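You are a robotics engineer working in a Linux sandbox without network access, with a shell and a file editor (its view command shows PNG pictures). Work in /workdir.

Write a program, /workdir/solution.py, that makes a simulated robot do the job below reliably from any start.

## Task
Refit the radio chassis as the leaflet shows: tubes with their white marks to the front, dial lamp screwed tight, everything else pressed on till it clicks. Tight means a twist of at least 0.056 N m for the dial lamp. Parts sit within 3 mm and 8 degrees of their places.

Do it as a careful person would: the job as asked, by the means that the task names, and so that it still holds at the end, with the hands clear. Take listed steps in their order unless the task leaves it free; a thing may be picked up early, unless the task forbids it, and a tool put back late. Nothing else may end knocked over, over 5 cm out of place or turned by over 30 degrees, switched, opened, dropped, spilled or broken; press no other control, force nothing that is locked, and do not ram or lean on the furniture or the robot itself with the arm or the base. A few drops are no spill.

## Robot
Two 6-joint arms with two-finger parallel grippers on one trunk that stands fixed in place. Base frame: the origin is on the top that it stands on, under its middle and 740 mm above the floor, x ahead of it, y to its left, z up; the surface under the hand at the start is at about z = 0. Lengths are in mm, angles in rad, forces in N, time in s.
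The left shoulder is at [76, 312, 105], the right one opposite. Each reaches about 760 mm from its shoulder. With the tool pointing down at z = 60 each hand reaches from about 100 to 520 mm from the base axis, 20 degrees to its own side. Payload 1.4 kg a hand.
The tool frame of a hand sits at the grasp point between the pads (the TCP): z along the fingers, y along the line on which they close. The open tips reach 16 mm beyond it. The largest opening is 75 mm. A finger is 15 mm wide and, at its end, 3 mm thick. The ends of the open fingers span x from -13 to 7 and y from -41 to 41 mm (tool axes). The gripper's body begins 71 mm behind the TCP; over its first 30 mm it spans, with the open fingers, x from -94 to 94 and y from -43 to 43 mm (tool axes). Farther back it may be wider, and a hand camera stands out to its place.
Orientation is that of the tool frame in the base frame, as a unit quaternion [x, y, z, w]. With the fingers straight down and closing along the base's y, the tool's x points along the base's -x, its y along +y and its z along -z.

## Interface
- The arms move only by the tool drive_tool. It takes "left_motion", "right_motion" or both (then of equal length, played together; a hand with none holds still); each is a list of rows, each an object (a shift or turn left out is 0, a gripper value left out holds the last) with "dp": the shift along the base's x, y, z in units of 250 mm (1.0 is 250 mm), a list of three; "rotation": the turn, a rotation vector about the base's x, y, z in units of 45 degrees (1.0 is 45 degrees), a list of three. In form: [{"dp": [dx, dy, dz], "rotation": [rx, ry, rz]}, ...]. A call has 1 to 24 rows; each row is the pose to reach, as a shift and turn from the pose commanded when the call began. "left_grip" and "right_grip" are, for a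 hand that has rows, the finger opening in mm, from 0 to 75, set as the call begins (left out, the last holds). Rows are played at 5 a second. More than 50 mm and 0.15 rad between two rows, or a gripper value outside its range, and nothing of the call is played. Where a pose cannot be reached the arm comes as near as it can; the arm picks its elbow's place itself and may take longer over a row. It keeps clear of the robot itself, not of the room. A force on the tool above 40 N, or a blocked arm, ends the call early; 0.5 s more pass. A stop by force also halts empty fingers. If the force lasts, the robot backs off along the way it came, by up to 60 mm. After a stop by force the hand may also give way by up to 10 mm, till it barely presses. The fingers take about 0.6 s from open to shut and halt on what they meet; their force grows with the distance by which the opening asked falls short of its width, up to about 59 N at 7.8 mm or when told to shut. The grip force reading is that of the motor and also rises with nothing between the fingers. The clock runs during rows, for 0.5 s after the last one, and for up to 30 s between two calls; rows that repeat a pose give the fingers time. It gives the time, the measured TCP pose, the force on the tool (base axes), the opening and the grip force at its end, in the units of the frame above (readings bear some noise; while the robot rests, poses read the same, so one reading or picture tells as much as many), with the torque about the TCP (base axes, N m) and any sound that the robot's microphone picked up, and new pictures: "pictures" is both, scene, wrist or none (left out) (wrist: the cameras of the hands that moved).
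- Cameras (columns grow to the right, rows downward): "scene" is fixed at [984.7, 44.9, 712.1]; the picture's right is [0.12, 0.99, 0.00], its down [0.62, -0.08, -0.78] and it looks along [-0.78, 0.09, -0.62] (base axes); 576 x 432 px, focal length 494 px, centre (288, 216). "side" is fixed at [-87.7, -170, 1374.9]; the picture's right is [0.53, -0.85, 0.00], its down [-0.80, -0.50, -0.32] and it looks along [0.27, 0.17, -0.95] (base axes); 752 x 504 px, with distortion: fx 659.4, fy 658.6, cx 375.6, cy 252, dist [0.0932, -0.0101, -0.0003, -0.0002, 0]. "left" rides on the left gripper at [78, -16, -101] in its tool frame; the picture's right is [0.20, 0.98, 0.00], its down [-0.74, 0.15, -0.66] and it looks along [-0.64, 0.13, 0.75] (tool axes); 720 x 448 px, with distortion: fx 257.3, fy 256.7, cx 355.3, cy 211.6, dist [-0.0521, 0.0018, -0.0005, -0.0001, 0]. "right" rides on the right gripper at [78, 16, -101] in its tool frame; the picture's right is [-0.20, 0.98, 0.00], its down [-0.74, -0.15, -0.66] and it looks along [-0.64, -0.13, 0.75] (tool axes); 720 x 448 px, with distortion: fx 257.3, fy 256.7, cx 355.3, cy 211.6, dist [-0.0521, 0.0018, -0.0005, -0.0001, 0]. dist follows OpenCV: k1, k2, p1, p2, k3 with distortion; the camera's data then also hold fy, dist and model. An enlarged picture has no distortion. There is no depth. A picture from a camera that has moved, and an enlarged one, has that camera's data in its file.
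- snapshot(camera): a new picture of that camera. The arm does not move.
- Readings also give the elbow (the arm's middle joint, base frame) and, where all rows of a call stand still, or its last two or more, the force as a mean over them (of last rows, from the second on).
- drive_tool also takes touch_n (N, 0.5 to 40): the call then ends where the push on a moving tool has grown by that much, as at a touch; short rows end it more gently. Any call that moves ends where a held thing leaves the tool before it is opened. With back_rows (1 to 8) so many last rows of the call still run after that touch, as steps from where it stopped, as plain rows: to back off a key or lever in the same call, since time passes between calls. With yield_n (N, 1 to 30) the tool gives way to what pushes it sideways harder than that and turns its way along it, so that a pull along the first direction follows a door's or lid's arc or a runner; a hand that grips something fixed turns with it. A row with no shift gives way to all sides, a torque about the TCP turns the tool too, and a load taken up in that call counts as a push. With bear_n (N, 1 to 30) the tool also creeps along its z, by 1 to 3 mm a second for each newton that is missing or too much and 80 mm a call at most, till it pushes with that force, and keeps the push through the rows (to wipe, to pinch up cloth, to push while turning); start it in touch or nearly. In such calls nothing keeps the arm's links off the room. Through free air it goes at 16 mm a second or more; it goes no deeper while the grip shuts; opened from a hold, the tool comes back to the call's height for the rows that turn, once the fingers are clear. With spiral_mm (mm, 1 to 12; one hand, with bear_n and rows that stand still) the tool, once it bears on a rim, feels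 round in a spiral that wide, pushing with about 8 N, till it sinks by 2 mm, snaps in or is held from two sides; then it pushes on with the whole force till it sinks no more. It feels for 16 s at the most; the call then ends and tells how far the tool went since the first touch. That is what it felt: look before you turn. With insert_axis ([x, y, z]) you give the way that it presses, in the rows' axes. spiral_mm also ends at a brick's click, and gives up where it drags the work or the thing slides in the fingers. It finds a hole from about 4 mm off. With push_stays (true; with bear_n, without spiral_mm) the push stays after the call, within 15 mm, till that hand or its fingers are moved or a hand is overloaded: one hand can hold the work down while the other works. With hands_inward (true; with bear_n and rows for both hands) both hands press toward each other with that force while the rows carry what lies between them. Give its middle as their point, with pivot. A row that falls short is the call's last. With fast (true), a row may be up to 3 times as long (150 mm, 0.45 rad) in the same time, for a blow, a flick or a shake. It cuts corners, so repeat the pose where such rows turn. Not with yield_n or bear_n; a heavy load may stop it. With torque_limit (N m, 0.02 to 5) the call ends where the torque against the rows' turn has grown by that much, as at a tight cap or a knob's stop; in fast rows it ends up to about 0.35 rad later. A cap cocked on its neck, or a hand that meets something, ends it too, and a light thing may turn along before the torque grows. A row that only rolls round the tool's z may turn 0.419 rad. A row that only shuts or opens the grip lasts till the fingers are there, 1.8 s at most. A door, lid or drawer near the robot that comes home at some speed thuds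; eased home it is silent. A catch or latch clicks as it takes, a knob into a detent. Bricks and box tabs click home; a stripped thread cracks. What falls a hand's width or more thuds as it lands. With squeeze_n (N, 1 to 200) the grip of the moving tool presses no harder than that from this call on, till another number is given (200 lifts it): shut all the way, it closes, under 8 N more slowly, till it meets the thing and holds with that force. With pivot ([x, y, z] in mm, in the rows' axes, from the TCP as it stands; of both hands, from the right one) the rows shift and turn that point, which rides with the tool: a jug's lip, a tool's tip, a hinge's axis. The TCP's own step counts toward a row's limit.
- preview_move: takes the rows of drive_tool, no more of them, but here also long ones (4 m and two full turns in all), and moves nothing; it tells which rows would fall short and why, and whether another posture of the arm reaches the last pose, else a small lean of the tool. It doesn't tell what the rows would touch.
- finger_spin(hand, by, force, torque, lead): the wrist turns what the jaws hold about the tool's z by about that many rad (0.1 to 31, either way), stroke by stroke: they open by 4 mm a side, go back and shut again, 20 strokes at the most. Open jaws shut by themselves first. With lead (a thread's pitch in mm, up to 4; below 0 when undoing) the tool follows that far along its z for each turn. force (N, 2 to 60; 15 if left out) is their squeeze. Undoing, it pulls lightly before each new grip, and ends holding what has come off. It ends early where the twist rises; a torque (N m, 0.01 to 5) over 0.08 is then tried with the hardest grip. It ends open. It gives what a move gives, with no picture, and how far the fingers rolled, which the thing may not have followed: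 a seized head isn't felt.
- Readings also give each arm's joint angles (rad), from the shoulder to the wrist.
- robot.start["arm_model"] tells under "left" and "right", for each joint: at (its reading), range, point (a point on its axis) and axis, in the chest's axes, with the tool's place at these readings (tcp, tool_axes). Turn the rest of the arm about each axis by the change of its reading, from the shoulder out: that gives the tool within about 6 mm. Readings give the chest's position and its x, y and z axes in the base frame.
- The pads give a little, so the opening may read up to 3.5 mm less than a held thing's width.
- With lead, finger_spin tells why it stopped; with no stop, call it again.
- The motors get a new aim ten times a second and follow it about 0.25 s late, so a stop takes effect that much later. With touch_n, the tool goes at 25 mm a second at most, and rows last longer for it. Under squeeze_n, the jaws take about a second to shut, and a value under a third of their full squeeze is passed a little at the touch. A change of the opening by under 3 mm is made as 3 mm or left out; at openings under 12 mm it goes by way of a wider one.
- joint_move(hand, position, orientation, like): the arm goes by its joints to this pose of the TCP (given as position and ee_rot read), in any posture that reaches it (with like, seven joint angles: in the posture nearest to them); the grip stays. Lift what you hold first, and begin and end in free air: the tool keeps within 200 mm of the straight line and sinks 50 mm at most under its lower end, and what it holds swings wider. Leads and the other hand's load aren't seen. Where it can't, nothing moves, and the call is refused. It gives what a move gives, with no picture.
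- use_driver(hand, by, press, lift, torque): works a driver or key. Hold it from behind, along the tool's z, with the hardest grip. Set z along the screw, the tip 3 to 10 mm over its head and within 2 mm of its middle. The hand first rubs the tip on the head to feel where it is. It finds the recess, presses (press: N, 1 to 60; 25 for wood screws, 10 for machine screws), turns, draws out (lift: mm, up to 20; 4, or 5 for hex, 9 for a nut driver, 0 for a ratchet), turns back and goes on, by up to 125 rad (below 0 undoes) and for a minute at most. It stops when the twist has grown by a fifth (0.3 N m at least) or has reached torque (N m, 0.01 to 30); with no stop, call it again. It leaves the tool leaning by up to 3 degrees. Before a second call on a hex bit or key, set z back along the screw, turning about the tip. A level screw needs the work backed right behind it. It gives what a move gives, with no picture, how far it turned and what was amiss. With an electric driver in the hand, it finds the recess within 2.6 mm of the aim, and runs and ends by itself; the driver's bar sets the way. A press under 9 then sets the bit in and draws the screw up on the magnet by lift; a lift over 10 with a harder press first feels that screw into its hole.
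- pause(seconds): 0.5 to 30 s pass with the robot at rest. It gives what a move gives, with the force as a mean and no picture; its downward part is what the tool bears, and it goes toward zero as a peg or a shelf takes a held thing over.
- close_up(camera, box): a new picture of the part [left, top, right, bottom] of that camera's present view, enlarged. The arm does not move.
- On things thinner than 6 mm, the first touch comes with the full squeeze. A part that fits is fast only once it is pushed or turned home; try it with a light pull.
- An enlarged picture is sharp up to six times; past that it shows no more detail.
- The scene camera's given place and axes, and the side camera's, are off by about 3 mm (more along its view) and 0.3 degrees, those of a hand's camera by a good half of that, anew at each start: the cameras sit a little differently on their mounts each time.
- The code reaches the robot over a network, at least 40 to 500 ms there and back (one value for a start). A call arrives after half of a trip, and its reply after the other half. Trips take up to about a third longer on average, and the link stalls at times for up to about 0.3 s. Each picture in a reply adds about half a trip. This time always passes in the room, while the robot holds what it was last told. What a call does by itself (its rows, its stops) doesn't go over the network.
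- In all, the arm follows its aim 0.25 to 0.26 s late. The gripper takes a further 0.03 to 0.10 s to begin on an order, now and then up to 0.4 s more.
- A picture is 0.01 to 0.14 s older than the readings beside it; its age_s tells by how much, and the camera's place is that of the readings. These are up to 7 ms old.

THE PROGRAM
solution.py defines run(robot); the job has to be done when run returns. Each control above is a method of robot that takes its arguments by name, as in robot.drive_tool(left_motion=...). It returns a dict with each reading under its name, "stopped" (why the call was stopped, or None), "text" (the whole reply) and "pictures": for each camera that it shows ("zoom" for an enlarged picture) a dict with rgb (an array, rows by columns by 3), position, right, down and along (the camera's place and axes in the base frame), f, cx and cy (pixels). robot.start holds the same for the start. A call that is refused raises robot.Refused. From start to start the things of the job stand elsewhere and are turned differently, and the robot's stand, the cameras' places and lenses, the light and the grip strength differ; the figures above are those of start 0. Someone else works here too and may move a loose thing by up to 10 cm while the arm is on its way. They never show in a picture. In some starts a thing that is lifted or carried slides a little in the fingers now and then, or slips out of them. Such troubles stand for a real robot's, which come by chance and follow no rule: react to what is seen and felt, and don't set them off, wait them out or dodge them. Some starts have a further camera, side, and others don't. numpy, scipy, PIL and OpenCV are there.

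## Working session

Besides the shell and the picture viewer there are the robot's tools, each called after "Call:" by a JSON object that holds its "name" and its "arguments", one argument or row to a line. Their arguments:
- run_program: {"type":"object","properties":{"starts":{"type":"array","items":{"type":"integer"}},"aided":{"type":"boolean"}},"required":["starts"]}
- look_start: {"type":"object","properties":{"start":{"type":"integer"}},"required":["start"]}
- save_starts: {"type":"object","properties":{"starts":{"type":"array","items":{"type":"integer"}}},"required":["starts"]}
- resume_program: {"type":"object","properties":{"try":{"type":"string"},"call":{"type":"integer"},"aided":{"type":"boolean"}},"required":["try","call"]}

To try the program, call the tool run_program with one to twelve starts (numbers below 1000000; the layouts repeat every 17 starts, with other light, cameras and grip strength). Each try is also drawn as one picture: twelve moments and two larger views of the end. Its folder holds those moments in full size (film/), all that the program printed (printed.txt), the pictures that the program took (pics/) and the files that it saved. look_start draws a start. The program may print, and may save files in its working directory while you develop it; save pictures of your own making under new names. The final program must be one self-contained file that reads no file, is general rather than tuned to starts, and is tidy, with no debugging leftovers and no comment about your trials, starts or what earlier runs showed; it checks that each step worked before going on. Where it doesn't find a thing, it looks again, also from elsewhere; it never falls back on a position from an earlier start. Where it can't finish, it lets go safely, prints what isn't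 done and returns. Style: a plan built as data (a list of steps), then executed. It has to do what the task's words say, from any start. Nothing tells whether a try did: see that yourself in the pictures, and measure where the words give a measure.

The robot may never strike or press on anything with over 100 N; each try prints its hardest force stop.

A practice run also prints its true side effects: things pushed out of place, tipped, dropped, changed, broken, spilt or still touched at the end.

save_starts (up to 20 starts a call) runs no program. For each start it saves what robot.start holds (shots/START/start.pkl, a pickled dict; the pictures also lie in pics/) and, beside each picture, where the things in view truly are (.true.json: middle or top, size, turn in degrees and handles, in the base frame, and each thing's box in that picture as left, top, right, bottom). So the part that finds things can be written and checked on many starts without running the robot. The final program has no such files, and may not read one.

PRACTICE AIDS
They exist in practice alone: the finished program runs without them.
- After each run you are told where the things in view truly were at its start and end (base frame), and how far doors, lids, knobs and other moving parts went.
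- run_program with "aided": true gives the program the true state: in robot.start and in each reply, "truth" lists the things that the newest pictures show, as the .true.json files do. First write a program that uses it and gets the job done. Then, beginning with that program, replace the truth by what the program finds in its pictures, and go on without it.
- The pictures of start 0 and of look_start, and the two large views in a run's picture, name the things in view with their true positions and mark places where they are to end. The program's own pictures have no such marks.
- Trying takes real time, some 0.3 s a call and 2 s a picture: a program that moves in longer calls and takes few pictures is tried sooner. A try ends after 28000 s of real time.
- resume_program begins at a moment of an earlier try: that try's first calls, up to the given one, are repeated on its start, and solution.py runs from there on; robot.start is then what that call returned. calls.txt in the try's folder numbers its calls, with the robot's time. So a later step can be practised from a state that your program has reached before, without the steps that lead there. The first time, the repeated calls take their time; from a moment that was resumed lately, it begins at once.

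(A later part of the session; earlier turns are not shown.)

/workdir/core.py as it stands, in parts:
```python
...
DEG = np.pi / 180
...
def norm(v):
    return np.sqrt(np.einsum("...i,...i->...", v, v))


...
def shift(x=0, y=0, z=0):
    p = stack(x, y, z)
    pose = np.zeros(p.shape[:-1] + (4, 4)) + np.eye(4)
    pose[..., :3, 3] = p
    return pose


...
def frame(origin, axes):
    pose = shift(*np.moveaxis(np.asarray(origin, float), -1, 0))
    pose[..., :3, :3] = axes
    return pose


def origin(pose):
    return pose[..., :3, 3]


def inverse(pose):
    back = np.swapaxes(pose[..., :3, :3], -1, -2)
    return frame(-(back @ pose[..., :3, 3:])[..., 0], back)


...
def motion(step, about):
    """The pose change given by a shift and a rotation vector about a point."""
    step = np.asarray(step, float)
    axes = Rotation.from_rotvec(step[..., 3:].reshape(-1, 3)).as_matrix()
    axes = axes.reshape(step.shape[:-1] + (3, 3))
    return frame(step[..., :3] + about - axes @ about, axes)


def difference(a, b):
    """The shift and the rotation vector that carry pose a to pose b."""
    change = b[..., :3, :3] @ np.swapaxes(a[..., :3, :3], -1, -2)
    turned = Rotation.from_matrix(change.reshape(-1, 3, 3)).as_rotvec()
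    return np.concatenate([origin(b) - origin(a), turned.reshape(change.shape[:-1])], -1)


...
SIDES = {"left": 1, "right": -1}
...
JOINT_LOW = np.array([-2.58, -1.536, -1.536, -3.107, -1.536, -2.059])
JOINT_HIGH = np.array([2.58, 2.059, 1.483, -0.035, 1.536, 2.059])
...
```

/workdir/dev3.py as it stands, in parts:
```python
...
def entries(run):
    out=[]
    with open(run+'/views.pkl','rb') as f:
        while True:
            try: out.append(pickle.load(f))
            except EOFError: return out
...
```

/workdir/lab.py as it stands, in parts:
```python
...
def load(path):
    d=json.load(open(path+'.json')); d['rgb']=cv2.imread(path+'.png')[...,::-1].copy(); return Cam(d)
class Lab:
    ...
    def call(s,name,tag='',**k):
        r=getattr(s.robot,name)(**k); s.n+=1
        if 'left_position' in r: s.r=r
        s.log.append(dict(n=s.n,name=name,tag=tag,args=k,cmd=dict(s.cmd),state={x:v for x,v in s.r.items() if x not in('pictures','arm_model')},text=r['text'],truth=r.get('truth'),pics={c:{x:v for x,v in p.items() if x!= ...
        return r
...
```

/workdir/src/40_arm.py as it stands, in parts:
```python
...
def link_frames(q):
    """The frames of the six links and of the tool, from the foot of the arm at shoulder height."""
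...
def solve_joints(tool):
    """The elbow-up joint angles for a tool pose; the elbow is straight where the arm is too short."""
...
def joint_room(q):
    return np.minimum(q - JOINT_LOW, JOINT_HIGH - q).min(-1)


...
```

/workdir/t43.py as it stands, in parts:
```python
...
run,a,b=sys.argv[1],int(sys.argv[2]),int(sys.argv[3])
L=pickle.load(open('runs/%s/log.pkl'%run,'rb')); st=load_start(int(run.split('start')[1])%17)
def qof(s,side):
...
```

```bash
cd /workdir; cat > t44.py <<'EOF'
from dev4 import *
import sys
run=sys.argv[1]
L=pickle.load(open('runs/%s/log.pkl'%run,'rb'))
last={}
prev=None
for e in L:
    T=e['state'].get('truth')
    if not T: continue
    if prev is not None:
        for t in T:
            c=[p for p in prev if p['name']==t['name']]
            if not c: continue
            d=min(norm(np.subtract(p['centre'],t['centre'])) for p in c)
            if d>float(sys.argv[2]) and (len(sys.argv)<4 or sys.argv[3] in t['name']): print(e['n'],e['state']['clock'],e['control'],[k for k in e['args'] if 'motion' in k],t['name'],t['centre'],t['tilt'],'d %.0f'%d,'L',e['state']['left_position'],'R',e['state']['right_position'])
    prev=[p for p in (prev or []) if not any(p['name']==t['name'] and norm(np.subtract(p['centre'],t['centre']))<3 for t in T)][-40:]+T
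EOF
python3 t44.py 016_start7 2 cover | head -20; grep -n "side effects" -r runs/016_start7/*.txt | head; ls runs/016_start7; sed -n 1,75p runs/016_start7/log.txt | cut -c1-170 | grep -v "stops so far"
```

```text
43 109.7 drive_tool ['left_motion'] copper coil cover [263.0, -476.0, 18.0] 90 d 100 L [272.2, 313.1, 52.8] R [182.3, -471.3, 261.4]
calls.txt
film
film.png
log.pkl
log.txt
pics
printed.txt
solution.py
views.pkl
   6   20   look l q0.72 n568 ch q0.75 n335 [ 0.7 -2.4  2.2] [ 1.8 -2.5 -0.1]
   8   23   look l q0.74 n553 ch q0.72 n486 [-0.9  0.6  1.4] [ 0.3 -0.8  0.2]
   8   23 recal [ 0.2 -0.2  0. ] [ 0.  0. -0.] chassis in board [12.1  0.2  0. ] [0. 0. 0.]
  10   27   look l q0.76 n678 ch q0.72 n299 [-2.5  0.6 -0.1] [ 0.4  0.7 -0.7]
  12   29   look l q0.72 n571 ch q0.73 n209 [0.  0.  0.3] [ 0.2 -0.3  0. ]
  14   33   look l q0.73 n539 ch q0.77 n269 [ 0.9 -0.2 -1.2] [-0.3  0.   0. ]
  14   33 recal [0.2 0.1 0. ] [0.  0.  0.1] chassis in board [11.9  0.1  0. ] [ 0.  0. -0.]
  17   41   look r q0.80 n714 ch q0.79 n575 [ 0.2 -2.2  3.5] [ 1.1 -1.5 -0.5]
  19   44   look r q0.77 n561 ch q0.78 n467 [ 0.1 -1.1 -1.7] [-0.7 -0.3  0.2]
  19   44 recal [-0.3  0.7  0. ] [ 0.   0.  -0.1] chassis in board [12.2 -0.6  0. ] [0.  0.  0.1]
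  21   50   look r q0.75 n372 ch q0.73 n212 [ 0.6 -2.   1.9] [-0.6 -0.1  0.2]
  23   54   look r q0.77 n317 ch q0.78 n196 [ 1.   2.6 -0.5] [-0.  -0.1  0.2]
  25   58   look r q0.75 n590 ch q0.74 n430 [0.1 0.4 2.4] [0.  0.3 0.2]
  28   67   look r q0.77 n450 ch q0.75 n377 [-0.4  1.4  0. ] [ 0.2 -0.2  0.1]
  28   67 recal [ 0.1 -0.1  0. ] [0. 0. 0.] chassis in board [12.1 -0.5  0. ] [0. 0. 0.]
  28   67   found cover@[ 346. -210.   27.] lean 89 T[-1. -1. -0.] z27 tilt 90 yaw 203.0
  28   67   found cover@[ 203. -398.   23.] lean 80 T[-0.  0.  1.] z24 tilt 79 yaw -48.0
  28   67   found shield@[ 453. -301.   28.] lean 91 T[-0. -0.  1.] z29 tilt 91 yaw 140.0
  28   67   MISSING shield 1
  28   67   found large@[426. 401.  67.] lean 0 T[-1. -1. -0.] z67 tilt 0 yaw -1.0
  28   67   found small@[423. 336.  54.] lean 0 T[-0. -1. -1.] z53 tilt 0 yaw 19.0
  28   67   found small@[422. 271.  53.] lean 0 T[-0. -1. -0.] z53 tilt 0 yaw -16.0
  28   67   found black@[349. 403.  44.] lean 0 T[-0. -1.  0.] z44 tilt 0 yaw -26.0
  28   67   found black@[348. 337.  44.] lean 0 T[-0. -0.  0.] z44 tilt 0 yaw 9.0
  28   67   found lamp@[278. 315.  32.] lean 0 T[-4. -1.  1.] z33 tilt 0 yaw -1.0
  28   67   found knob@[ 261. -331.   19.] lean 0 T[-0. -1. -0.] z19 tilt 0 yaw -1.0
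  28   67   found knob@[ 199. -264.   17.] lean 26 T[-0. -1. -1.] z16 tilt 29 yaw 79.0
  28   67   found knob@[232.  71.  20.] lean 95 T[ -33. -336.   -4.] z16 tilt 29 yaw 79.0
  30   83   look r q0.78 n66 ch q0.86 n15 [-0.8  0.5 -0.8] [0.  0.1 0. ]
  30   83   found shield@[ 387. -380.   29.] lean 90 T[-1. -1. -1.] z28 tilt 89 yaw 92.0
  30   83   plan lamp@[278. 315.  32.] lean 0  left  h25 pitch   10 -> SEAT [345. 117.  56.] lean 0 cost 0.8  q [  8.  -8.  39. -28.  -8. -96.] | [-32.  16.   4. -26.   7
  34   97   look l q0.80 n250 ch q0.80 n49 [-1.6  0.2 -1.6] [-0.1 -0.2  0.1]
  36  101   look l q0.74 n299 ch q0.45 n32 [ 0.7 -0.9  0.5] [ 0.1 -0.3  0.2]
  36  101   again True [0.84, 0.0, 0.0, 0.57, 0.0] lamp@[273. 314.  33.] lean 0 turned 0 T[-0. -1.  0.] z33 tilt 0 yaw -1.0
  36  101   plan lamp@[273. 314.  33.] lean 0 insp left  h25 pitch   10 -> SEAT [345. 117.  56.] lean 0 cost 0.7  q [  6.  -8.  39. -39.   1.  -9.] | [-32.  16.   3. -26.
  36  101 TAKE real 151 cpu 31
  38  104   look l q0.75 n387 ch q0.76 n220 [-1.1  0.  -0.4] [-0.1  0.3 -0.5]
  38  104       fit lamp q0.62 n38 [ 0.3 -0.1  0.2] [ 0.  0. -0.] T[-0. -1.  0.] z33 tilt 0 yaw -1.0
  40  106   look l q0.73 n251 ch q0.71 n141 [ 1.2 -0.   0.1] [-0.  -0.1  0.1]
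  40  106       fit lamp q0.59 n43 [-0.1 -0.1  0.2] [ 0.  0. -0.] T[-0. -1.  0.] z33 tilt 0 yaw -1.0
  42  108   look l q0.74 n265 ch q0.72 n145 [-1.8  0.2 -0.3] [0.  0.3 0.1]
  42  108       fit lamp q0.65 n43 [-0.3 -0.1  0.2] [0. 0. 0.] T[ 0. -1. -0.] z33 tilt 0 yaw -1.0
  43  110     grip 0 -> 15.2
  44  110   look l q0.74 n273 ch q0.73 n149 [ 0.3 -0.7 -0.3] [-0.  -0.  -0.3]
  44  110       fit lamp q0.53 n15 [0.3 0.3 0. ] [-0.  0. -0.] T[-0. -0.  1.] z34 tilt 1 yaw -2.0
  45  112    [drive_tool] heard: thud, thud
  45  112 DELIVER real 171 cpu 31
  47  115   look l q0.73 n551 ch q0.71 n438 [ 0.2  0.3 -0.2] [ 0.  -0.1  0.4]
  47  115       fit lamp q0.63 n22 [ 0.3 -0.7  0.4] [-0.2 -0.1 -0. ] T[-0.  0. -0.] z117 tilt 2 yaw -76.0
  49  117   look l q0.75 n534 ch q0.73 n408 [0.2 0.1 0.2] [-0.1 -0.1 -0. ]
  49  117       fit lamp q0.56 n42 [ 0.3 -0.1  0.3] [-0. -0.  0.] T[-0. -0. -0.] z91 tilt 2 yaw -77.0
  52  121     hover 67.25 [ 0.   0.1 13.8] [0.4 0.1 0. ] T[-2. -1.  0.] z91 tilt 2 yaw -77.0
  54  125     press -2 [1.5 0.4 4.2] [ 0.4 -0.1  0. ] F [ 3.1 -1.4  5.3] w 15.2 T[-2. -0. -1.] z80 tilt 0 yaw -77.0
  55  125   look l q0.74 n509 ch q0.72 n396 [-1.  -0.3 -0.5] [ 0.1  0.2 -0.1]
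  55  125       fit lamp q0.58 n34 [ 0.1 -0.1 -0.2] [-0.2 -0.1 -0. ] T[-1. -0. -0.] z80 tilt 0 yaw -77.0
  57  128     grip 37 -> 37.2
  59  130   look l q0.74 n583 ch q0.72 n482 [-1.1  1.1 -0. ] [0.1 0.3 0. ]
  59  130       fit lamp q0.85 n38 [ 0.2 -0.   3.7] [0. 0. 0.] T[-1. -0. -1.] z80 tilt 0 yaw -77.0
  61  132   look l q0.75 n561 ch q0.73 n431 [ 1.  -0.3  1. ] [-0.1 -0.3  0. ]
  61  132       fit lamp q0.86 n37 [0. 0. 0.] [-0.  0.  0.] T[-1. -0. -1.] z80 tilt 0 yaw -77.0
  63  134   look l q0.73 n485 ch q0.72 n355 [-0.  -1.4 -0.3] [-0.1 -0.1 -0.1]
  63  134       fit lamp q0.86 n38 [-0.1 -0.1 -0. ] [ 0. -0.  0.] T[-1. -0. -0.] z80 tilt 0 yaw -77.0
  65  136   look l q0.74 n478 ch q0.73 n350 [ 0.1 -0.6  1.4] [-0.2 -0.2 -0.1]
  65  136       fit lamp q0.86 n37 [-0.  0.  0.] [ 0. -0.  0.] T[-1. -0. -1.] z80 tilt 0 yaw -77.0
  66  136   look l q0.75 n482 ch q0.73 n356 [0.  0.  0.6] [-0. -0.  0.]
  66  136       fit lamp q0.84 n37 [ 0. -0. -0.] [ 0. -0. -0.] T[-1. -0. -1.] z80 tilt 0 yaw -77.0
  68  138   look l q0.73 n485 ch q0.71 n353 [-0.1  0.4 -1. ] [0.2 0.1 0. ]
  68  138       fit lamp q0.84 n37 [-0. -0.  0.] [ 0. -0. -0.] T[-1. -0. -1.] z80 tilt 0 yaw -77.0
  70  139   look l q0.75 n484 ch q0.73 n351 [-0.1  0.1  0.2] [ 0.   0.1 -0. ]
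  70  139       fit lamp q0.84 n37 [ 0.  0. -0.] [ 0. -0. -0.] T[-1. -0. -1.] z80 tilt 0 yaw -77.0
  71  200    [finger_spin] fingers rolled: 3.491 | strokes: 4
  73  202     grip 37 -> 36.8
  75  206   look l q0.75 n485 ch q0.73 n355 [0.2 0.6 0.1] [-0.  -0.1  0.1]
  75  206       fit lamp q0.86 n37 [-0.2  0.3 -0.1] [-0. -0. -0.] T[-0.  1. -1.] z79 tilt 0 yaw 86.0
  77  207   look l q0.75 n484 ch q0.72 n350 [ 0.  -0.4 -0.2] [ 0.   0.  -0.1]Traceback (most recent call last):
  File "/workdir/t44.py", line 15, in <module>
    if d>float(sys.argv[2]) and (len(sys.argv)<4 or sys.argv[3] in t['name']): print(e['n'],e['state']['clock'],e['control'],[k for k in e['args'] if 'motion' in k],t['name'],t['centre'],t['tilt'],'d %.0f'%d,'L',e['state']['left_position'],'R',e['state']['right_position'])
                                                                                            ~~~~~~~~~~^^^^^^^^^
KeyError: 'clock'
```

```bash
cd /workdir; sed -i "s/e\['state'\]\['clock'\]/e['state'].get('clock')/; s/e\['state'\]\['left_position'\]/e['state'].get('left_position')/; s/e\['state'\]\['right_position'\]/e['state'].get('right_position')/" t44.py; python3 t44.py 016_start7 2 cover | head -12; python3 - <<'EOF'
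import pickle
L=pickle.load(open('/workdir/runs/016_start7/log.pkl','rb'))
for e in L[40:50]:
    print(e['n'],e['control'],e['state'].get('clock'),e['state'].get('heard'),[(t['centre'],t['tilt'],t['yaw']) for t in e['state'].get('truth',[]) if 'cover' in t['name']])
EOF
for s in 2 5 14; do echo $s; python3 t44.py 016_start$s 25 | awk '$1<140' | head -8; done
```

```text
43 109.7 drive_tool ['left_motion'] copper coil cover [263.0, -476.0, 18.0] 90 d 100 L [272.2, 313.1, 52.8] R [182.3, -471.3, 261.4]
44 None snapshot [] copper coil cover [293.0, -516.0, 18.0] 90 d 50 L None R None
45 111.7 drive_tool ['left_motion'] copper coil cover [356.0, -848.0, -693.0] 109 d 787 L [273.9, 312.3, 97.1] R [182.3, -471.3, 261.3]
46 115.3 drive_tool ['left_motion'] copper coil cover [358.0, -780.0, -722.0] 90 d 74 L [342.7, 122.4, 136.1] R [182.3, -471.3, 261.1]
437 1000.0 drive_tool ['right_motion'] copper coil cover [345.0, -209.0, 73.0] 91 d 46 L [181.4, 471.3, 257.4] R [323.9, -218.9, 76.9]
438 1005.6 drive_tool ['right_motion'] copper coil cover [280.0, -290.0, 97.0] 3 d 107 L [181.0, 471.1, 257.1] R [278.2, -290.7, 122.1]
439 1006.8 drive_tool ['right_motion'] copper coil cover [290.0, -298.0, 82.0] 1 d 20 L [180.9, 471.1, 257.1] R [289.6, -298.6, 106.7]
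441 1009.0 drive_tool ['right_motion'] copper coil cover [285.0, -293.0, 46.0] 1 d 37 L [180.9, 471.0, 257.0] R [283.7, -296.0, 70.6]
443 1010.8 drive_tool ['right_motion'] copper coil cover [289.0, -299.0, 44.0] 1 d 7 L [180.8, 471.0, 256.9] R [287.1, -301.7, 68.4]
448 1017.2 drive_tool ['right_motion'] copper coil cover [291.0, -298.0, 40.0] 1 d 2 L [180.6, 470.9, 256.6] R [288.9, -299.1, 64.2]
468 1048.2 drive_tool ['right_motion'] copper coil cover [291.0, -298.0, 88.0] 1 d 6 L [179.9, 470.7, 255.8] R [291.2, -298.6, 103.6]
469 1052.0 drive_tool ['right_motion'] copper coil cover [409.0, -8.0, 148.0] 0 d 224 L [179.8, 470.7, 255.8] R [410.3, -8.8, 166.3]
41 drive_tool 107.9 None [([345.0, -209.0, 27.0], 90, 113.0), ([203.0, -396.0, 24.0], 79, -138.0)]
42 snapshot None None [([345.0, -209.0, 27.0], 90, 113.0), ([203.0, -396.0, 24.0], 79, -138.0)]
43 drive_tool 109.7 None [([345.0, -209.0, 27.0], 90, 113.0), ([263.0, -476.0, 18.0], 90, 127.0)]
44 snapshot None None [([345.0, -209.0, 27.0], 90, 113.0), ([293.0, -516.0, 18.0], 90, -52.0)]
45 drive_tool 111.7 thud, thud [([345.0, -209.0, 27.0], 90, 113.0), ([356.0, -848.0, -693.0], 109, 5.0)]
46 drive_tool 115.3 None [([345.0, -209.0, 27.0], 90, 113.0), ([358.0, -780.0, -722.0], 90, -2.0)]
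47 snapshot None None [([345.0, -209.0, 27.0], 90, 113.0), ([358.0, -780.0, -722.0], 90, -2.0)]
48 drive_tool 117.2 None [([345.0, -209.0, 27.0], 90, 113.0), ([358.0, -780.0, -722.0], 90, -2.0)]
49 snapshot None None [([345.0, -209.0, 27.0], 90, 113.0), ([358.0, -780.0, -722.0], 90, -2.0)]
50 drive_tool 118.8 None [([345.0, -209.0, 27.0], 90, 113.0), ([358.0, -780.0, -722.0], 90, -2.0)]
2
41 103.2 drive_tool ['left_motion'] dial lamp [287.0, 419.0, 75.0] 3 d 42 L [290.2, 424.4, 92.0] R [181.6, -473.5, 260.2]
42 108.8 drive_tool ['left_motion'] dial lamp [341.0, 264.0, 113.0] 4 d 168 L [338.3, 262.5, 127.6] R [181.4, -473.4, 259.9]
43 110.7 drive_tool ['left_motion'] dial lamp [354.0, 224.0, 119.0] 2 d 42 L [351.2, 223.1, 133.9] R [181.3, -473.4, 259.8]
45 112.4 drive_tool ['left_motion'] dial lamp [353.0, 224.0, 93.0] 2 d 26 L [350.4, 224.8, 107.1] R [181.4, -473.3, 259.7]
120 372.1 drive_tool ['left_motion'] black metal tube [362.0, 443.0, 83.0] 0 d 39 L [363.4, 448.2, 102.1] R [178.4, -471.3, 258.2]
121 374.2 drive_tool ['left_motion'] black metal tube [345.0, 279.0, 121.0] 0 d 169 L [346.1, 276.9, 138.4] R [178.3, -471.4, 258.2]
5
42 103.0 drive_tool ['left_motion'] dial lamp [283.0, 324.0, 76.0] 3 d 43 L [281.4, 323.3, 88.4] R [183.3, -473.0, 261.2]
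43 108.4 drive_tool ['left_motion'] dial lamp [337.0, 151.0, 118.0] 4 d 186 L [339.6, 154.1, 131.2] R [183.5, -472.9, 260.9]
44 109.8 drive_tool ['left_motion'] dial lamp [344.0, 126.0, 119.0] 2 d 26 L [346.6, 129.6, 132.9] R [183.5, -472.9, 260.9]
61 130.5 drive_tool ['left_motion'] dial lamp [309.0, 148.0, 57.0] 84 d 55 L [346.0, 130.3, 101.5] R [183.0, -472.3, 260.0]
14
45 111.6 drive_tool ['left_motion'] dial lamp [266.0, 461.0, 76.0] 1 d 43 L [265.3, 461.5, 95.4] R [182.7, -472.8, 262.5]
46 114.0 drive_tool ['left_motion'] dial lamp [340.0, 265.0, 117.0] 0 d 213 L [339.5, 263.2, 135.2] R [182.6, -472.9, 262.4]
```

View /workdir/runs/016_start7/film.png

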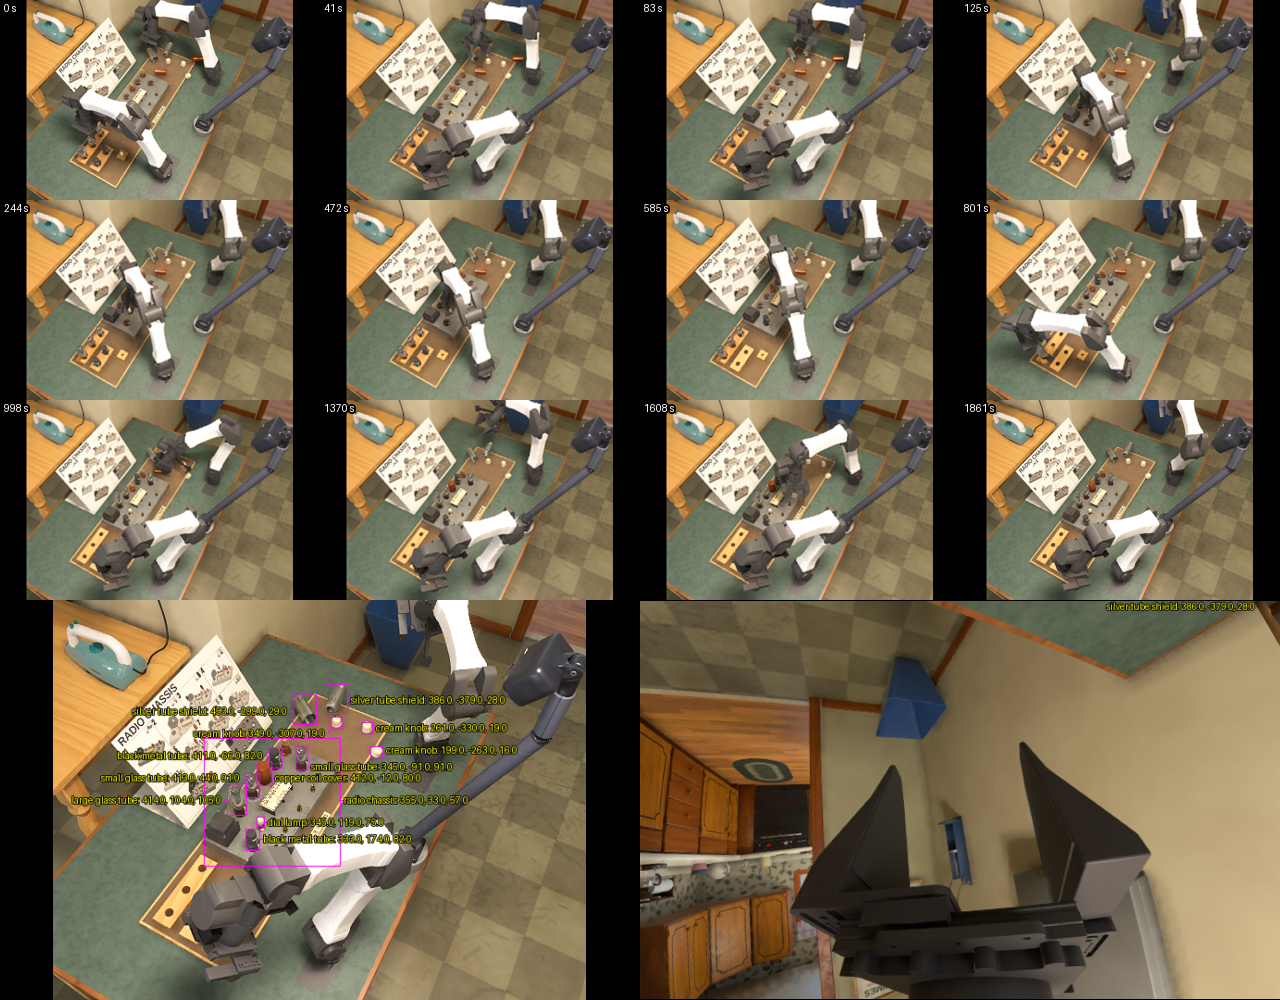

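```bash
cd /workdir
cat > t45.py <<'EOF'
from dev4 import *
import sys
def qof(s,side):
    q=np.array(s[side+'_joint angles'])[[0,1,3,4,5,6]]-np.array([0,0,1,1,1,0])*np.pi/2
    return q*(-1,1,1,1,-1,-1) if side=='left' else q
foot=lambda side:shift(60,300*SIDES[side],105)
def calls(run):
    L=pickle.load(open('runs/%s/log.pkl'%run,'rb')); E={e['n']:e for e in entries('runs/'+run)}; cmd={}
    for e in L:
        if e['n'] in E: cmd[E[e['n']]['side']]=foot(E[e['n']]['side'])@link_frames(E[e['n']]['aim'])[6]
        if e['control']=='joint_move':
            a=e['args']; cmd[a['hand']]=frame(a['position'],Rotation.from_quat(a['orientation']).as_matrix())
        if e['control']!='drive_tool': continue
        side='left' if 'left_motion' in e['args'] else 'right'; rows=e['args'][side+'_motion']; q=qof(e['state'],side)
        if side not in cmd: continue
        c0=cmd[side]; poses=np.array([motion(np.r_[np.array(r['dp'])*250,np.array(r['rotation'])*45*DEG],origin(c0))@c0 for r in rows])
        aims=solve_joints(inverse(foot(side))@poses); cmd[side]=poses[-1]; meas=foot(side)@link_frames(q)[6]
        if e['state']['stopped']: cmd[side]=meas
        yield e,side,q,aims,poses,meas
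if __name__=='__main__':
  for run in sys.argv[1:]:
    print(run)
    for e,side,q,aims,poses,meas in calls(run):
        s=e['state']; odd=[k for k in s if 'reach' in k or 'short' in k]
        lag=norm(origin(poses[-1])-origin(meas)); room=joint_room(aims).min()/DEG
        if s['stopped'] or odd or lag>105 or room<3:
            print(e['n'],side[0],len(aims),'q',(q/DEG).round(),'aim-q',((aims[-1]-q)/DEG).round(),'lag %.0f rot %.0f'%(lag,norm(difference(meas,poses[-1])[3:])/DEG),'room %.1f j%d'%(room,1+np.minimum(aims-JOINT_LOW,JOINT_HIGH-aims).min(0).argmin()),str(s['stopped'])[:22] if s['stopped'] else '',odd[0][:25] if odd else '')
EOF
python3 t45.py 016_start2 016_start5 016_start7 016_start14 | cut -c1-170 | head -90
```

```text
016_start2
22 r 24 q [  2.  10.  -8. -11. -14. -31.] aim-q [ 1.  1. -1. -1.  1. -2.] lag 8 rot 3 room 1.9 j4  
25 r 24 q [ 63.  15. -14.  -8. -13.  70.] aim-q [ 0. -1.  1. -2. -1.  1.] lag 7 rot 2 room 3.0 j4  
295 r 5 q [ 38.  31. -12. -59. -40. -41.] aim-q [ 1.  7.  4. 13.  8. -0.] lag 126 rot 25 room 44.5 j4  
296 r 5 q [ 37.  31. -12. -60. -40. -40.] aim-q [ 1.  9.  7. 17. 10. -0.] lag 175 rot 34 room 40.5 j4 stopped in row 5 (righ 
376 r 3 q [ 35.   2.  34. -36.   5.  98.] aim-q [ 0.  3. -4.  1.  2. -1.] lag 13 rot 2 room 20.9 j6 stopped in row 3 (righ 
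464 r 5 q [ 33.  10.  22. -80. -22. -22.] aim-q [-0.  5.  5. 15.  3.  0.] lag 127 rot 25 room 58.2 j3  
581 l 24 q [-15.  38. -47. -31.  30. -49.] aim-q [-0.  1. -1. -0.  1.  0.] lag 7 rot 2 room 0.9 j4  
594 r 24 q [ 53.  16. -22. -56.   6.  -1.] aim-q [-0.  1. -1. -1. -0.  1.] lag 11 rot 2 room 0.9 j4  
623 r 5 q [ 53.  26.   1. -91.   6.   0.] aim-q [ 0.  5.  4. 13. -0.  1.] lag 126 rot 22 room 75.1 j4 stopped in row 5 (righ 
701 l 24 q [-58.  31. -32. -25.  -8. -30.] aim-q [-2.  4. -5.  2. -2. -1.] lag 15 rot 1 room 0.9 j4  
714 l 23 q [-16.  -4. -30.  -3.  23.  67.] aim-q [ -1.  -5.  52. -19.  -2.   2.] lag 229 rot 27 room 0.9 j4  left hand out of reach, a
716 l 21 q [-16.  -4. -32.  -3.  24.  68.] aim-q [ -2.  -4.  60. -24.  -3.   0.] lag 272 rot 32 room 3.7 j4  left hand out of reach, a
718 l 9 q [-16.  -3. -35.  -3.  24.  68.] aim-q [ 0. -1.  3.  0. -0. -0.] lag 9 rot 1 room 0.7 j4  left hand out of reach, a
719 l 13 q [ 16.   4.  21. -27.  23.  86.] aim-q [ 1.  0.  3. -1. -1.  2.] lag 16 rot 1 room 2.1 j4  
807 l 10 q [ 45.   8.  26. -18.  27. -58.] aim-q [ 3.  1.  1. -2.  1.  3.] lag 13 rot 2 room 0.9 j4  
946 l 2 q [-16.   8.  -1.  -3.  -5. -61.] aim-q [ 1. -2.  3. -1.  0.  0.] lag 9 rot 1 room 1.8 j4  
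947 l 2 q [-16.   8.  -1.  -3.  -5. -61.] aim-q [-0. -0. -0.  1. -1.  0.] lag 4 rot 1 room 0.3 j4  left hand out of reach, a
948 l 5 q [-16.  20.  -2.  -3.  -5. -62.] aim-q [-0.  3.  1. -0.  0.  1.] lag 17 rot 4 room 0.5 j4  
1198 l 24 q [-49. -28.  42. -17.   1.  -2.] aim-q [-7. -1.  2.  0. -1. 21.] lag 8 rot 28 room 12.7 j4  left hand out of reach, a
1199 l 17 q [-50. -28.  42. -17.   1.  -1.] aim-q [-23.   1.   9.  -7.  -1.  90.] lag 56 rot 113 room 15.0 j4  left hand out of reach, a
1201 l 24 q [-21. -38.  42.  -9.   1. -34.] aim-q [-38.  13.   3. -14.  -0.  52.] lag 59 rot 90 room 16.5 j4  left hand out of reach, a
1202 l 24 q [-37. -34.  45. -16.   2.  -7.] aim-q [-35.   8.   8. -14.  -2.  75.] lag 73 rot 109 room 20.7 j4  left hand out of reach, a
1203 l 10 q [-37. -34.  45. -16.   2.  -7.] aim-q [-36.   6.  12. -16.  -3.  97.] lag 88 rot 132 room 27.7 j4  left hand out of reach, a
1206 l 17 q [ 13. -48.  43.  -3.  24. -84.] aim-q [-4. -0. -0. -7. 13.  1.] lag 47 rot 16 room 8.0 j4  left hand out of reach, a
1211 l 17 q [  9.  18.  40.  -2.  17. -92.] aim-q [ 1. 40.  3. -0.  7.  4.] lag 59 rot 42 room 0.7 j4 stopped in row 12 (lef 
1212 l 5 q [  9.  18.  40.  -2.  17. -92.] aim-q [ 0. -0. -0. -0. -0.  0.] lag 1 rot 0 room 0.3 j4  
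1213 l 4 q [  9.  12.  36.  -2.  17. -93.] aim-q [ 0. -1. -1. -0.  0. -0.] lag 8 rot 3 room 0.3 j4  
1214 l 16 q [-12. -29.  51. -24.   1. -46.] aim-q [-0. -1.  1. -0. -0.  1.] lag 3 rot 2 room 1.5 j4  
016_start5
65 l 4 q [ -19.   11.  -10.   -3.    8. -105.] aim-q [ 0.  1. -1.  1. -0.  0.] lag 2 rot 1 room 0.3 j4  
75 l 4 q [ -11.    2.   20.   -4.   29. -105.] aim-q [ 0. -1. -1.  1. -0.  0.] lag 6 rot 1 room 1.1 j4  
76 l 2 q [ -11.    2.   20.   -4.   29. -105.] aim-q [ 0. -1. -1.  1. -0.  0.] lag 6 rot 1 room 1.1 j4  
77 l 4 q [ -11.    2.   11.   -3.   29. -105.] aim-q [ 0.  1. -1.  1.  0.  0.] lag 2 rot 0 room 0.3 j4  
78 l 2 q [ -11.    2.   11.   -3.   29. -105.] aim-q [ 0.  1. -1.  1.  0.  0.] lag 2 rot 0 room 0.3 j4  
79 l 2 q [ -11.    2.   11.   -3.   29. -105.] aim-q [ 0.  1. -1.  1.  0.  0.] lag 2 rot 0 room 0.3 j4  
80 l 2 q [ -11.    2.   11.   -3.   29. -105.] aim-q [ 0.  1. -1.  1.  0.  0.] lag 2 rot 0 room 0.3 j4  
81 l 17 q [ 55. -27.   5. -14.   0.  -1.] aim-q [ 0. -1. -1. -1. -1.  1.] lag 9 rot 3 room 2.0 j4  
016_start7
60 l 4 q [-34.  25. -20.  -4.   3.  27.] aim-q [-0.  1. -1.  1. -1. -1.] lag 1 rot 1 room 1.7 j4  
182 l 24 q [ 63.  14.  19.  -4.  51. -61.] aim-q [ 0.  1.  1.  1.  2. -1.] lag 2 rot 4 room 1.3 j4  
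183 l 6 q [ 69.  22.  28. -18.  55. -62.] aim-q [ 0.  1.  1. -1.  1. -0.] lag 5 rot 1 room 0.9 j4  
188 l 7 q [ 29.  12.   7. -13.  32.  99.] aim-q [ 0.  1. -0. -0. -1.  1.] lag 6 rot 1 room 0.9 j4  
199 l 23 q [-45.  38. -36. -29.   3.   1.] aim-q [ 0.  1. -2. -1. -0. -1.] lag 10 rot 2 room 0.9 j4  
287 l 5 q [-35.  30. -19. -27.  -6. -23.] aim-q [-0.  7.  5.  4. -1. -1.] lag 80 rot 15 room 21.5 j4 stopped in row 3 (left 
412 l 12 q [129.  28.   3. -12.  35. -58.] aim-q [ 0.  0.  1. -1. -1.  0.] lag 6 rot 1 room 0.9 j4  
414 l 16 q [ 80.  30. -14. -10.  49. -87.] aim-q [-0.  1.  0. -0.  1. -2.] lag 5 rot 2 room 0.9 j4  
438 r 24 q [-40.  10.  35.  -9. -49.  46.] aim-q [ 0.  1. -1. -1. -2.  1.] lag 10 rot 2 room 0.9 j4  
495 r 24 q [ 22. -12.  11.  -5.   3. -44.] aim-q [ 0. -1.  1.  1.  1. -2.] lag 6 rot 2 room 2.7 j4  
496 r 9 q [ 27. -16.  21. -10.  11. -74.] aim-q [ 0. -1.  1. -1.  1. -0.] lag 2 rot 1 room 0.9 j4  
540 l 12 q [135.  33.   5.  -7.  41. -69.] aim-q [ 0.  0.  1. -1.  1.  0.] lag 4 rot 1 room 0.9 j4  
543 l 4 q [135.  30.   0.  -3.  41. -69.] aim-q [ 0. -2. -1.  1.  0. -0.] lag 12 rot 2 room 0.3 j4  
544 l 24 q [ 97. -25.   6. -14.   0. -36.] aim-q [-1. -0. -0. -0. -0.  1.] lag 3 rot 2 room 2.2 j4  
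548 r 24 q [ 21. -10.  10.  -5.   3. -45.] aim-q [ 1. -1.  1.  1.  1. -2.] lag 5 rot 3 room 2.8 j4  
549 r 9 q [ 27. -14.  20. -10.  11. -74.] aim-q [-0. -1.  1. -1.  1. -1.] lag 2 rot 1 room 1.0 j4  
632 l 13 q [133.  36.   2.  -8.  43. -49.] aim-q [-0. -0.  1. -2. -0. -1.] lag 6 rot 0 room 0.9 j4  
634 l 20 q [ 83.  -3.  12. -22.  35. -23.] aim-q [-0. -2.  1. -1. -1.  0.] lag 1 rot 2 room 0.9 j4  
643 r 4 q [ 54.  19. -25.  -3.  -7. 111.] aim-q [-0.  1. -1.  1. -0. -0.] lag 3 rot 1 room 0.4 j4  
644 r 10 q [ -1.   1.   1. -14. -32. 104.] aim-q [-0. -1.  1. -1. -1. -1.] lag 4 rot 2 room 2.4 j4  
678 l 15 q [130.  36.  -0.  -9.  43. -30.] aim-q [ 0.  1.  0. -1.  0.  0.] lag 5 rot 0 room 0.9 j4  
680 l 13 q [109. -21.  26. -20.  35. -64.] aim-q [-0. -1.  1. -1. -1. -1.] lag 3 rot 1 room 0.9 j4  
736 r 7 q [ 74.  25. -31.  -9. -15. 108.] aim-q [ 3.  1. -2. -1. -3.  5.] lag 30 rot 4 room 4.9 j6  right hand out of reach, 
016_start14
20 r 14 q [ -8.  13.   5.  -8. -32.  67.] aim-q [ 0.  1. -1. -1. -1.  0.] lag 7 rot 1 room 0.9 j4  
27 r 24 q [ 68.  20. -31.  -5.   6.  64.] aim-q [ 0. -1. -1.  1. -1.  3.] lag 15 rot 3 room 2.1 j4  
28 r 10 q [ 76.  12.  -7. -18.   2. 109.] aim-q [ 0. -1.  0. -1. -0.  0.] lag 6 rot 2 room 0.9 j4  
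252 l 24 q [ 32.   1.   1.  -9.   4. -34.] aim-q [ 0.  1. -1. -1.  1. -2.] lag 9 rot 3 room 0.9 j4  
260 l 14 q [ 23.  29. -29.  -9.  -9. 103.] aim-q [ 0.  1. -1. -1. -0.  0.] lag 8 rot 1 room 0.9 j4  
264 l 24 q [  6.  10. -17.  -5.   7. -50.] aim-q [-1. -1. -1.  1.  1. -3.] lag 14 rot 3 room 2.2 j4  
265 l 12 q [  -1.   21.  -16.   -9.   11. -101.] aim-q [-0.  1.  0. -1.  0. -0.] lag 9 rot 1 room 0.9 j4  
332 l 19 q [  6.  10.  -9.  -8.  23. -72.] aim-q [ 0. -1.  0. -0.  1. -0.] lag 5 rot 1 room 0.9 j4  
356 l 21 q [-84. -41.  26. -10.   5. -95.] aim-q [-1. -0.  1. -1.  0. -1.] lag 4 rot 1 room 0.9 j4  
368 r 4 q [ 55.  17.  -9.  -3. -46.  -6.] aim-q [-0.  1. -1.  1.  0. -0.] lag 2 rot 0 room 0.3 j4  
369 r 2 q [ 55.  17.  -9.  -3. -46.  -6.] aim-q [-0.  1. -1.  0.  0. -0.] lag 2 rot 0 room 0.3 j4  
370 r 2 q [ 55.  17.  -9.  -3. -46.  -6.] aim-q [-0.  1. -1.  0.  0. -0.] lag 2 rot 0 room 0.3 j4  
371 r 2 q [ 55.  17.  -9.  -3. -46.  -6.] aim-q [-0.  1. -1.  0.  0. -0.] lag 2 rot 0 room 0.3 j4  
372 r 23 q [-54. -27.   6. -14.   0.   0.] aim-q [-1. -1.  1. -1.  0.  0.] lag 3 rot 1 room 1.7 j4  
```

```bash
cd /workdir; grep -h "out of reach\|stopped in" runs/016_start*/log.txt | cut -c1-420 | awk '{k=$0; gsub(/[0-9.-]+/,"",k); if(!(k in s)){s[k]=1; print}}' | head -14; python3 t43.py 016_start2 714 714 -r | head -30;  python3 t43.py 016_start7 736 736 -r | head -30
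```

```text
 296  629    [drive_tool] stops so far: 1 | stopped in row 5 (right hand): the arm was blocked; the commanded pose is now the measured one
Setback in 'press on coil cover 1 of 2': stopped in row 5 (right hand): the arm was blocked; the commanded pose is now the measured one.
 376  764    [drive_tool] stops so far: 2, the hardest at 40 N | stopped in row 3 (right hand): the force on the tool passed its limit at 40 N (the readings are from after the stop); the commanded pose is now the measured one
Setback in 'press on coil cover 2 of 2': stopped in row 3 (right hand): the force on the tool passed its limit at 40 N (the readings are from after the stop); the commanded pose is now the measured one.
 623 1154    [drive_tool] stops so far: 3, the hardest at 40 N | stopped in row 5 (right hand): the arm was blocked; the commanded pose is now the measured one
Setback in 'press on tube shield 2 of 2': stopped in row 5 (right hand): the arm was blocked; the commanded pose is now the measured one.
 714 1304    [drive_tool] left hand out of reach, approached as far as the arm can: row 15 (row 15: joint 4 at its end (1 is at the shoulder); short by 10.0 mm and 0.017 rad) | stops so far: 3, the hardest at 40 N
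1198 1932    [drive_tool] left hand out of reach, approached as far as the arm can: row 21 (row 21: the arm would meet the robot's body; short by 1.0 mm and 0.105 rad) | stops so far: 3, the hardest at 40 N
1206 1948    [drive_tool] left hand out of reach, approached as far as the arm can: row 1 (row 1: joint 4 at its end (1 is at the shoulder); short by 8.0 mm and 0.14 rad) | stops so far: 3, the hardest at 40 N
1211 1955    [drive_tool] the left forearm leant on something, up to 50 N | hardest press of base, trunk or arm so far: 49 N | stops so far: 4, the hardest at 40 N | stopped in row 12 (left hand): the arm was blocked (forearm on something outside); the commanded pose is now the measured one
Setback in 'put down what is held and take the hands clear': stopped in row 12 (left hand): the arm was blocked (forearm on something outside); the commanded pose is now the measured one.
 287  713    [drive_tool] heard: snap | stops so far: 1, the hardest at 40 N | stopped in row 3 (left hand): the force on the tool passed its limit at 40 N (the readings are from after the stop); the commanded pose is now the measured one
Setback in 'plug in small glass tube 2 of 2': stopped in row 3 (left hand): the force on the tool passed its limit at 40 N (the readings are from after the stop); the commanded pose is now the measured one.
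 736 1740    [drive_tool] right hand out of reach, approached as far as the arm can: row 5 (row 5: the arm would meet the other arm; short by 7.0 mm and 0.017 rad) | stops so far: 1, the hardest at 40 N
714 l rows 23 q [-15.7  -4.4 -29.7  -3.3  23.4  67.2] aim-q [ -1.1  -5.4  51.9 -18.9  -2.1   2.4] lag 229 F [0.1, -1.5, -0.8] None
       [-75.3  34.2 -23.5 -36.6  -8.2 -32.4] [ 185.6 -176.5  103.5]
       [-71.5  31.5 -23.8 -34.5  -6.3 -25.9] [ 211.7 -157.9  123.3]
       [-67.8  28.9 -24.1 -32.4  -4.3 -19.4] [ 236.2 -137.2  142.9]
       [-64.   26.2 -24.4 -30.2  -2.4 -12.8] [ 259.  -114.5  162.3]
       [-60.1  23.4 -24.7 -28.   -0.4  -6. ] [279.9 -89.9 181.5]
       [-56.2  20.6 -25.  -25.7   1.6   0.8] [298.6 -63.6 200.5]
       [-52.2  17.8 -25.3 -23.4   3.7   7.9] [314.9 -35.7 219.4]
       [-48.   14.8 -25.6 -21.    5.8  15.1] [328.6  -6.4 238.1]
       [-43.7  11.8 -25.9 -18.5   8.   22.6] [339.3  24.1 256.8]
       [-39.3   8.6 -26.2 -16.   10.3  30.3] [346.8  55.5 275.3]
       [-34.6   5.3 -26.6 -13.3  12.7  38.4] [350.7  87.5 293.8]
       [-29.7   1.8 -26.9 -10.5  15.2  46.9] [350.6 119.7 312.4]
       [-24.6  -1.9 -27.3  -7.5  17.8  55.9] [346.  151.5 330.9]
       [-19.2  -5.7 -27.7  -4.4  20.6  65.3] [336.8 181.6 349.1]
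       [-16.5  -7.6 -27.9  -2.9  21.9  69.9] [330.7 194.9 357.5]
       [-16.9  -7.8 -21.3  -6.   21.3  69.5] [337.8 192.7 330. ]
       [-16.8  -8.2 -12.9  -9.2  21.4  69.6] [340.  192.4 292. ]
       [-16.8  -8.6  -4.7 -12.2  21.4  69.6] [337.5 193.2 254. ]
       [-16.8  -8.9   3.2 -15.2  21.4  69.6] [330.7 195.3 216.6]
       [-16.8  -9.3  10.9 -18.   21.4  69.6] [319.9 198.5 180.2]
       [-16.8  -9.7  18.5 -20.8  21.4  69.6] [305.3 203.  145.4]
       [-16.8  -9.8  22.2 -22.2  21.3  69.6] [296.6 205.3 128.6]
       [-16.8  -9.8  22.2 -22.2  21.3  69.6] [296.6 205.3 128.6]
736 r rows 7 q [ 73.6  25.5 -30.8  -9.5 -15.3 107.9] aim-q [ 3.   1.4 -1.8 -0.6 -2.8  5.2] lag 30 F [-0.2, -6.0, -2.6] None
       [ 57.   21.3 -18.8 -11.   -9.1  91. ] [218.2  72.1 171.8]
       [ 61.5  22.6 -21.9 -10.8 -11.2  96. ] [190.8  97.7 181.8]
       [ 65.8  23.8 -25.  -10.6 -13.2 101. ] [160.9 120.3 192.1]
       [ 70.2  25.1 -28.1 -10.4 -15.1 105.9] [128.9 139.6 202.4]
       [ 74.5  26.3 -31.1 -10.2 -17.1 110.7] [ 95.1 155.6 212.8]
       [ 76.6  26.9 -32.6 -10.1 -18.1 113.1] [ 77.6 162.3 218. ]
       [ 76.6  26.9 -32.6 -10.1 -18.1 113.1] [ 77.6 162.3 218. ]
```

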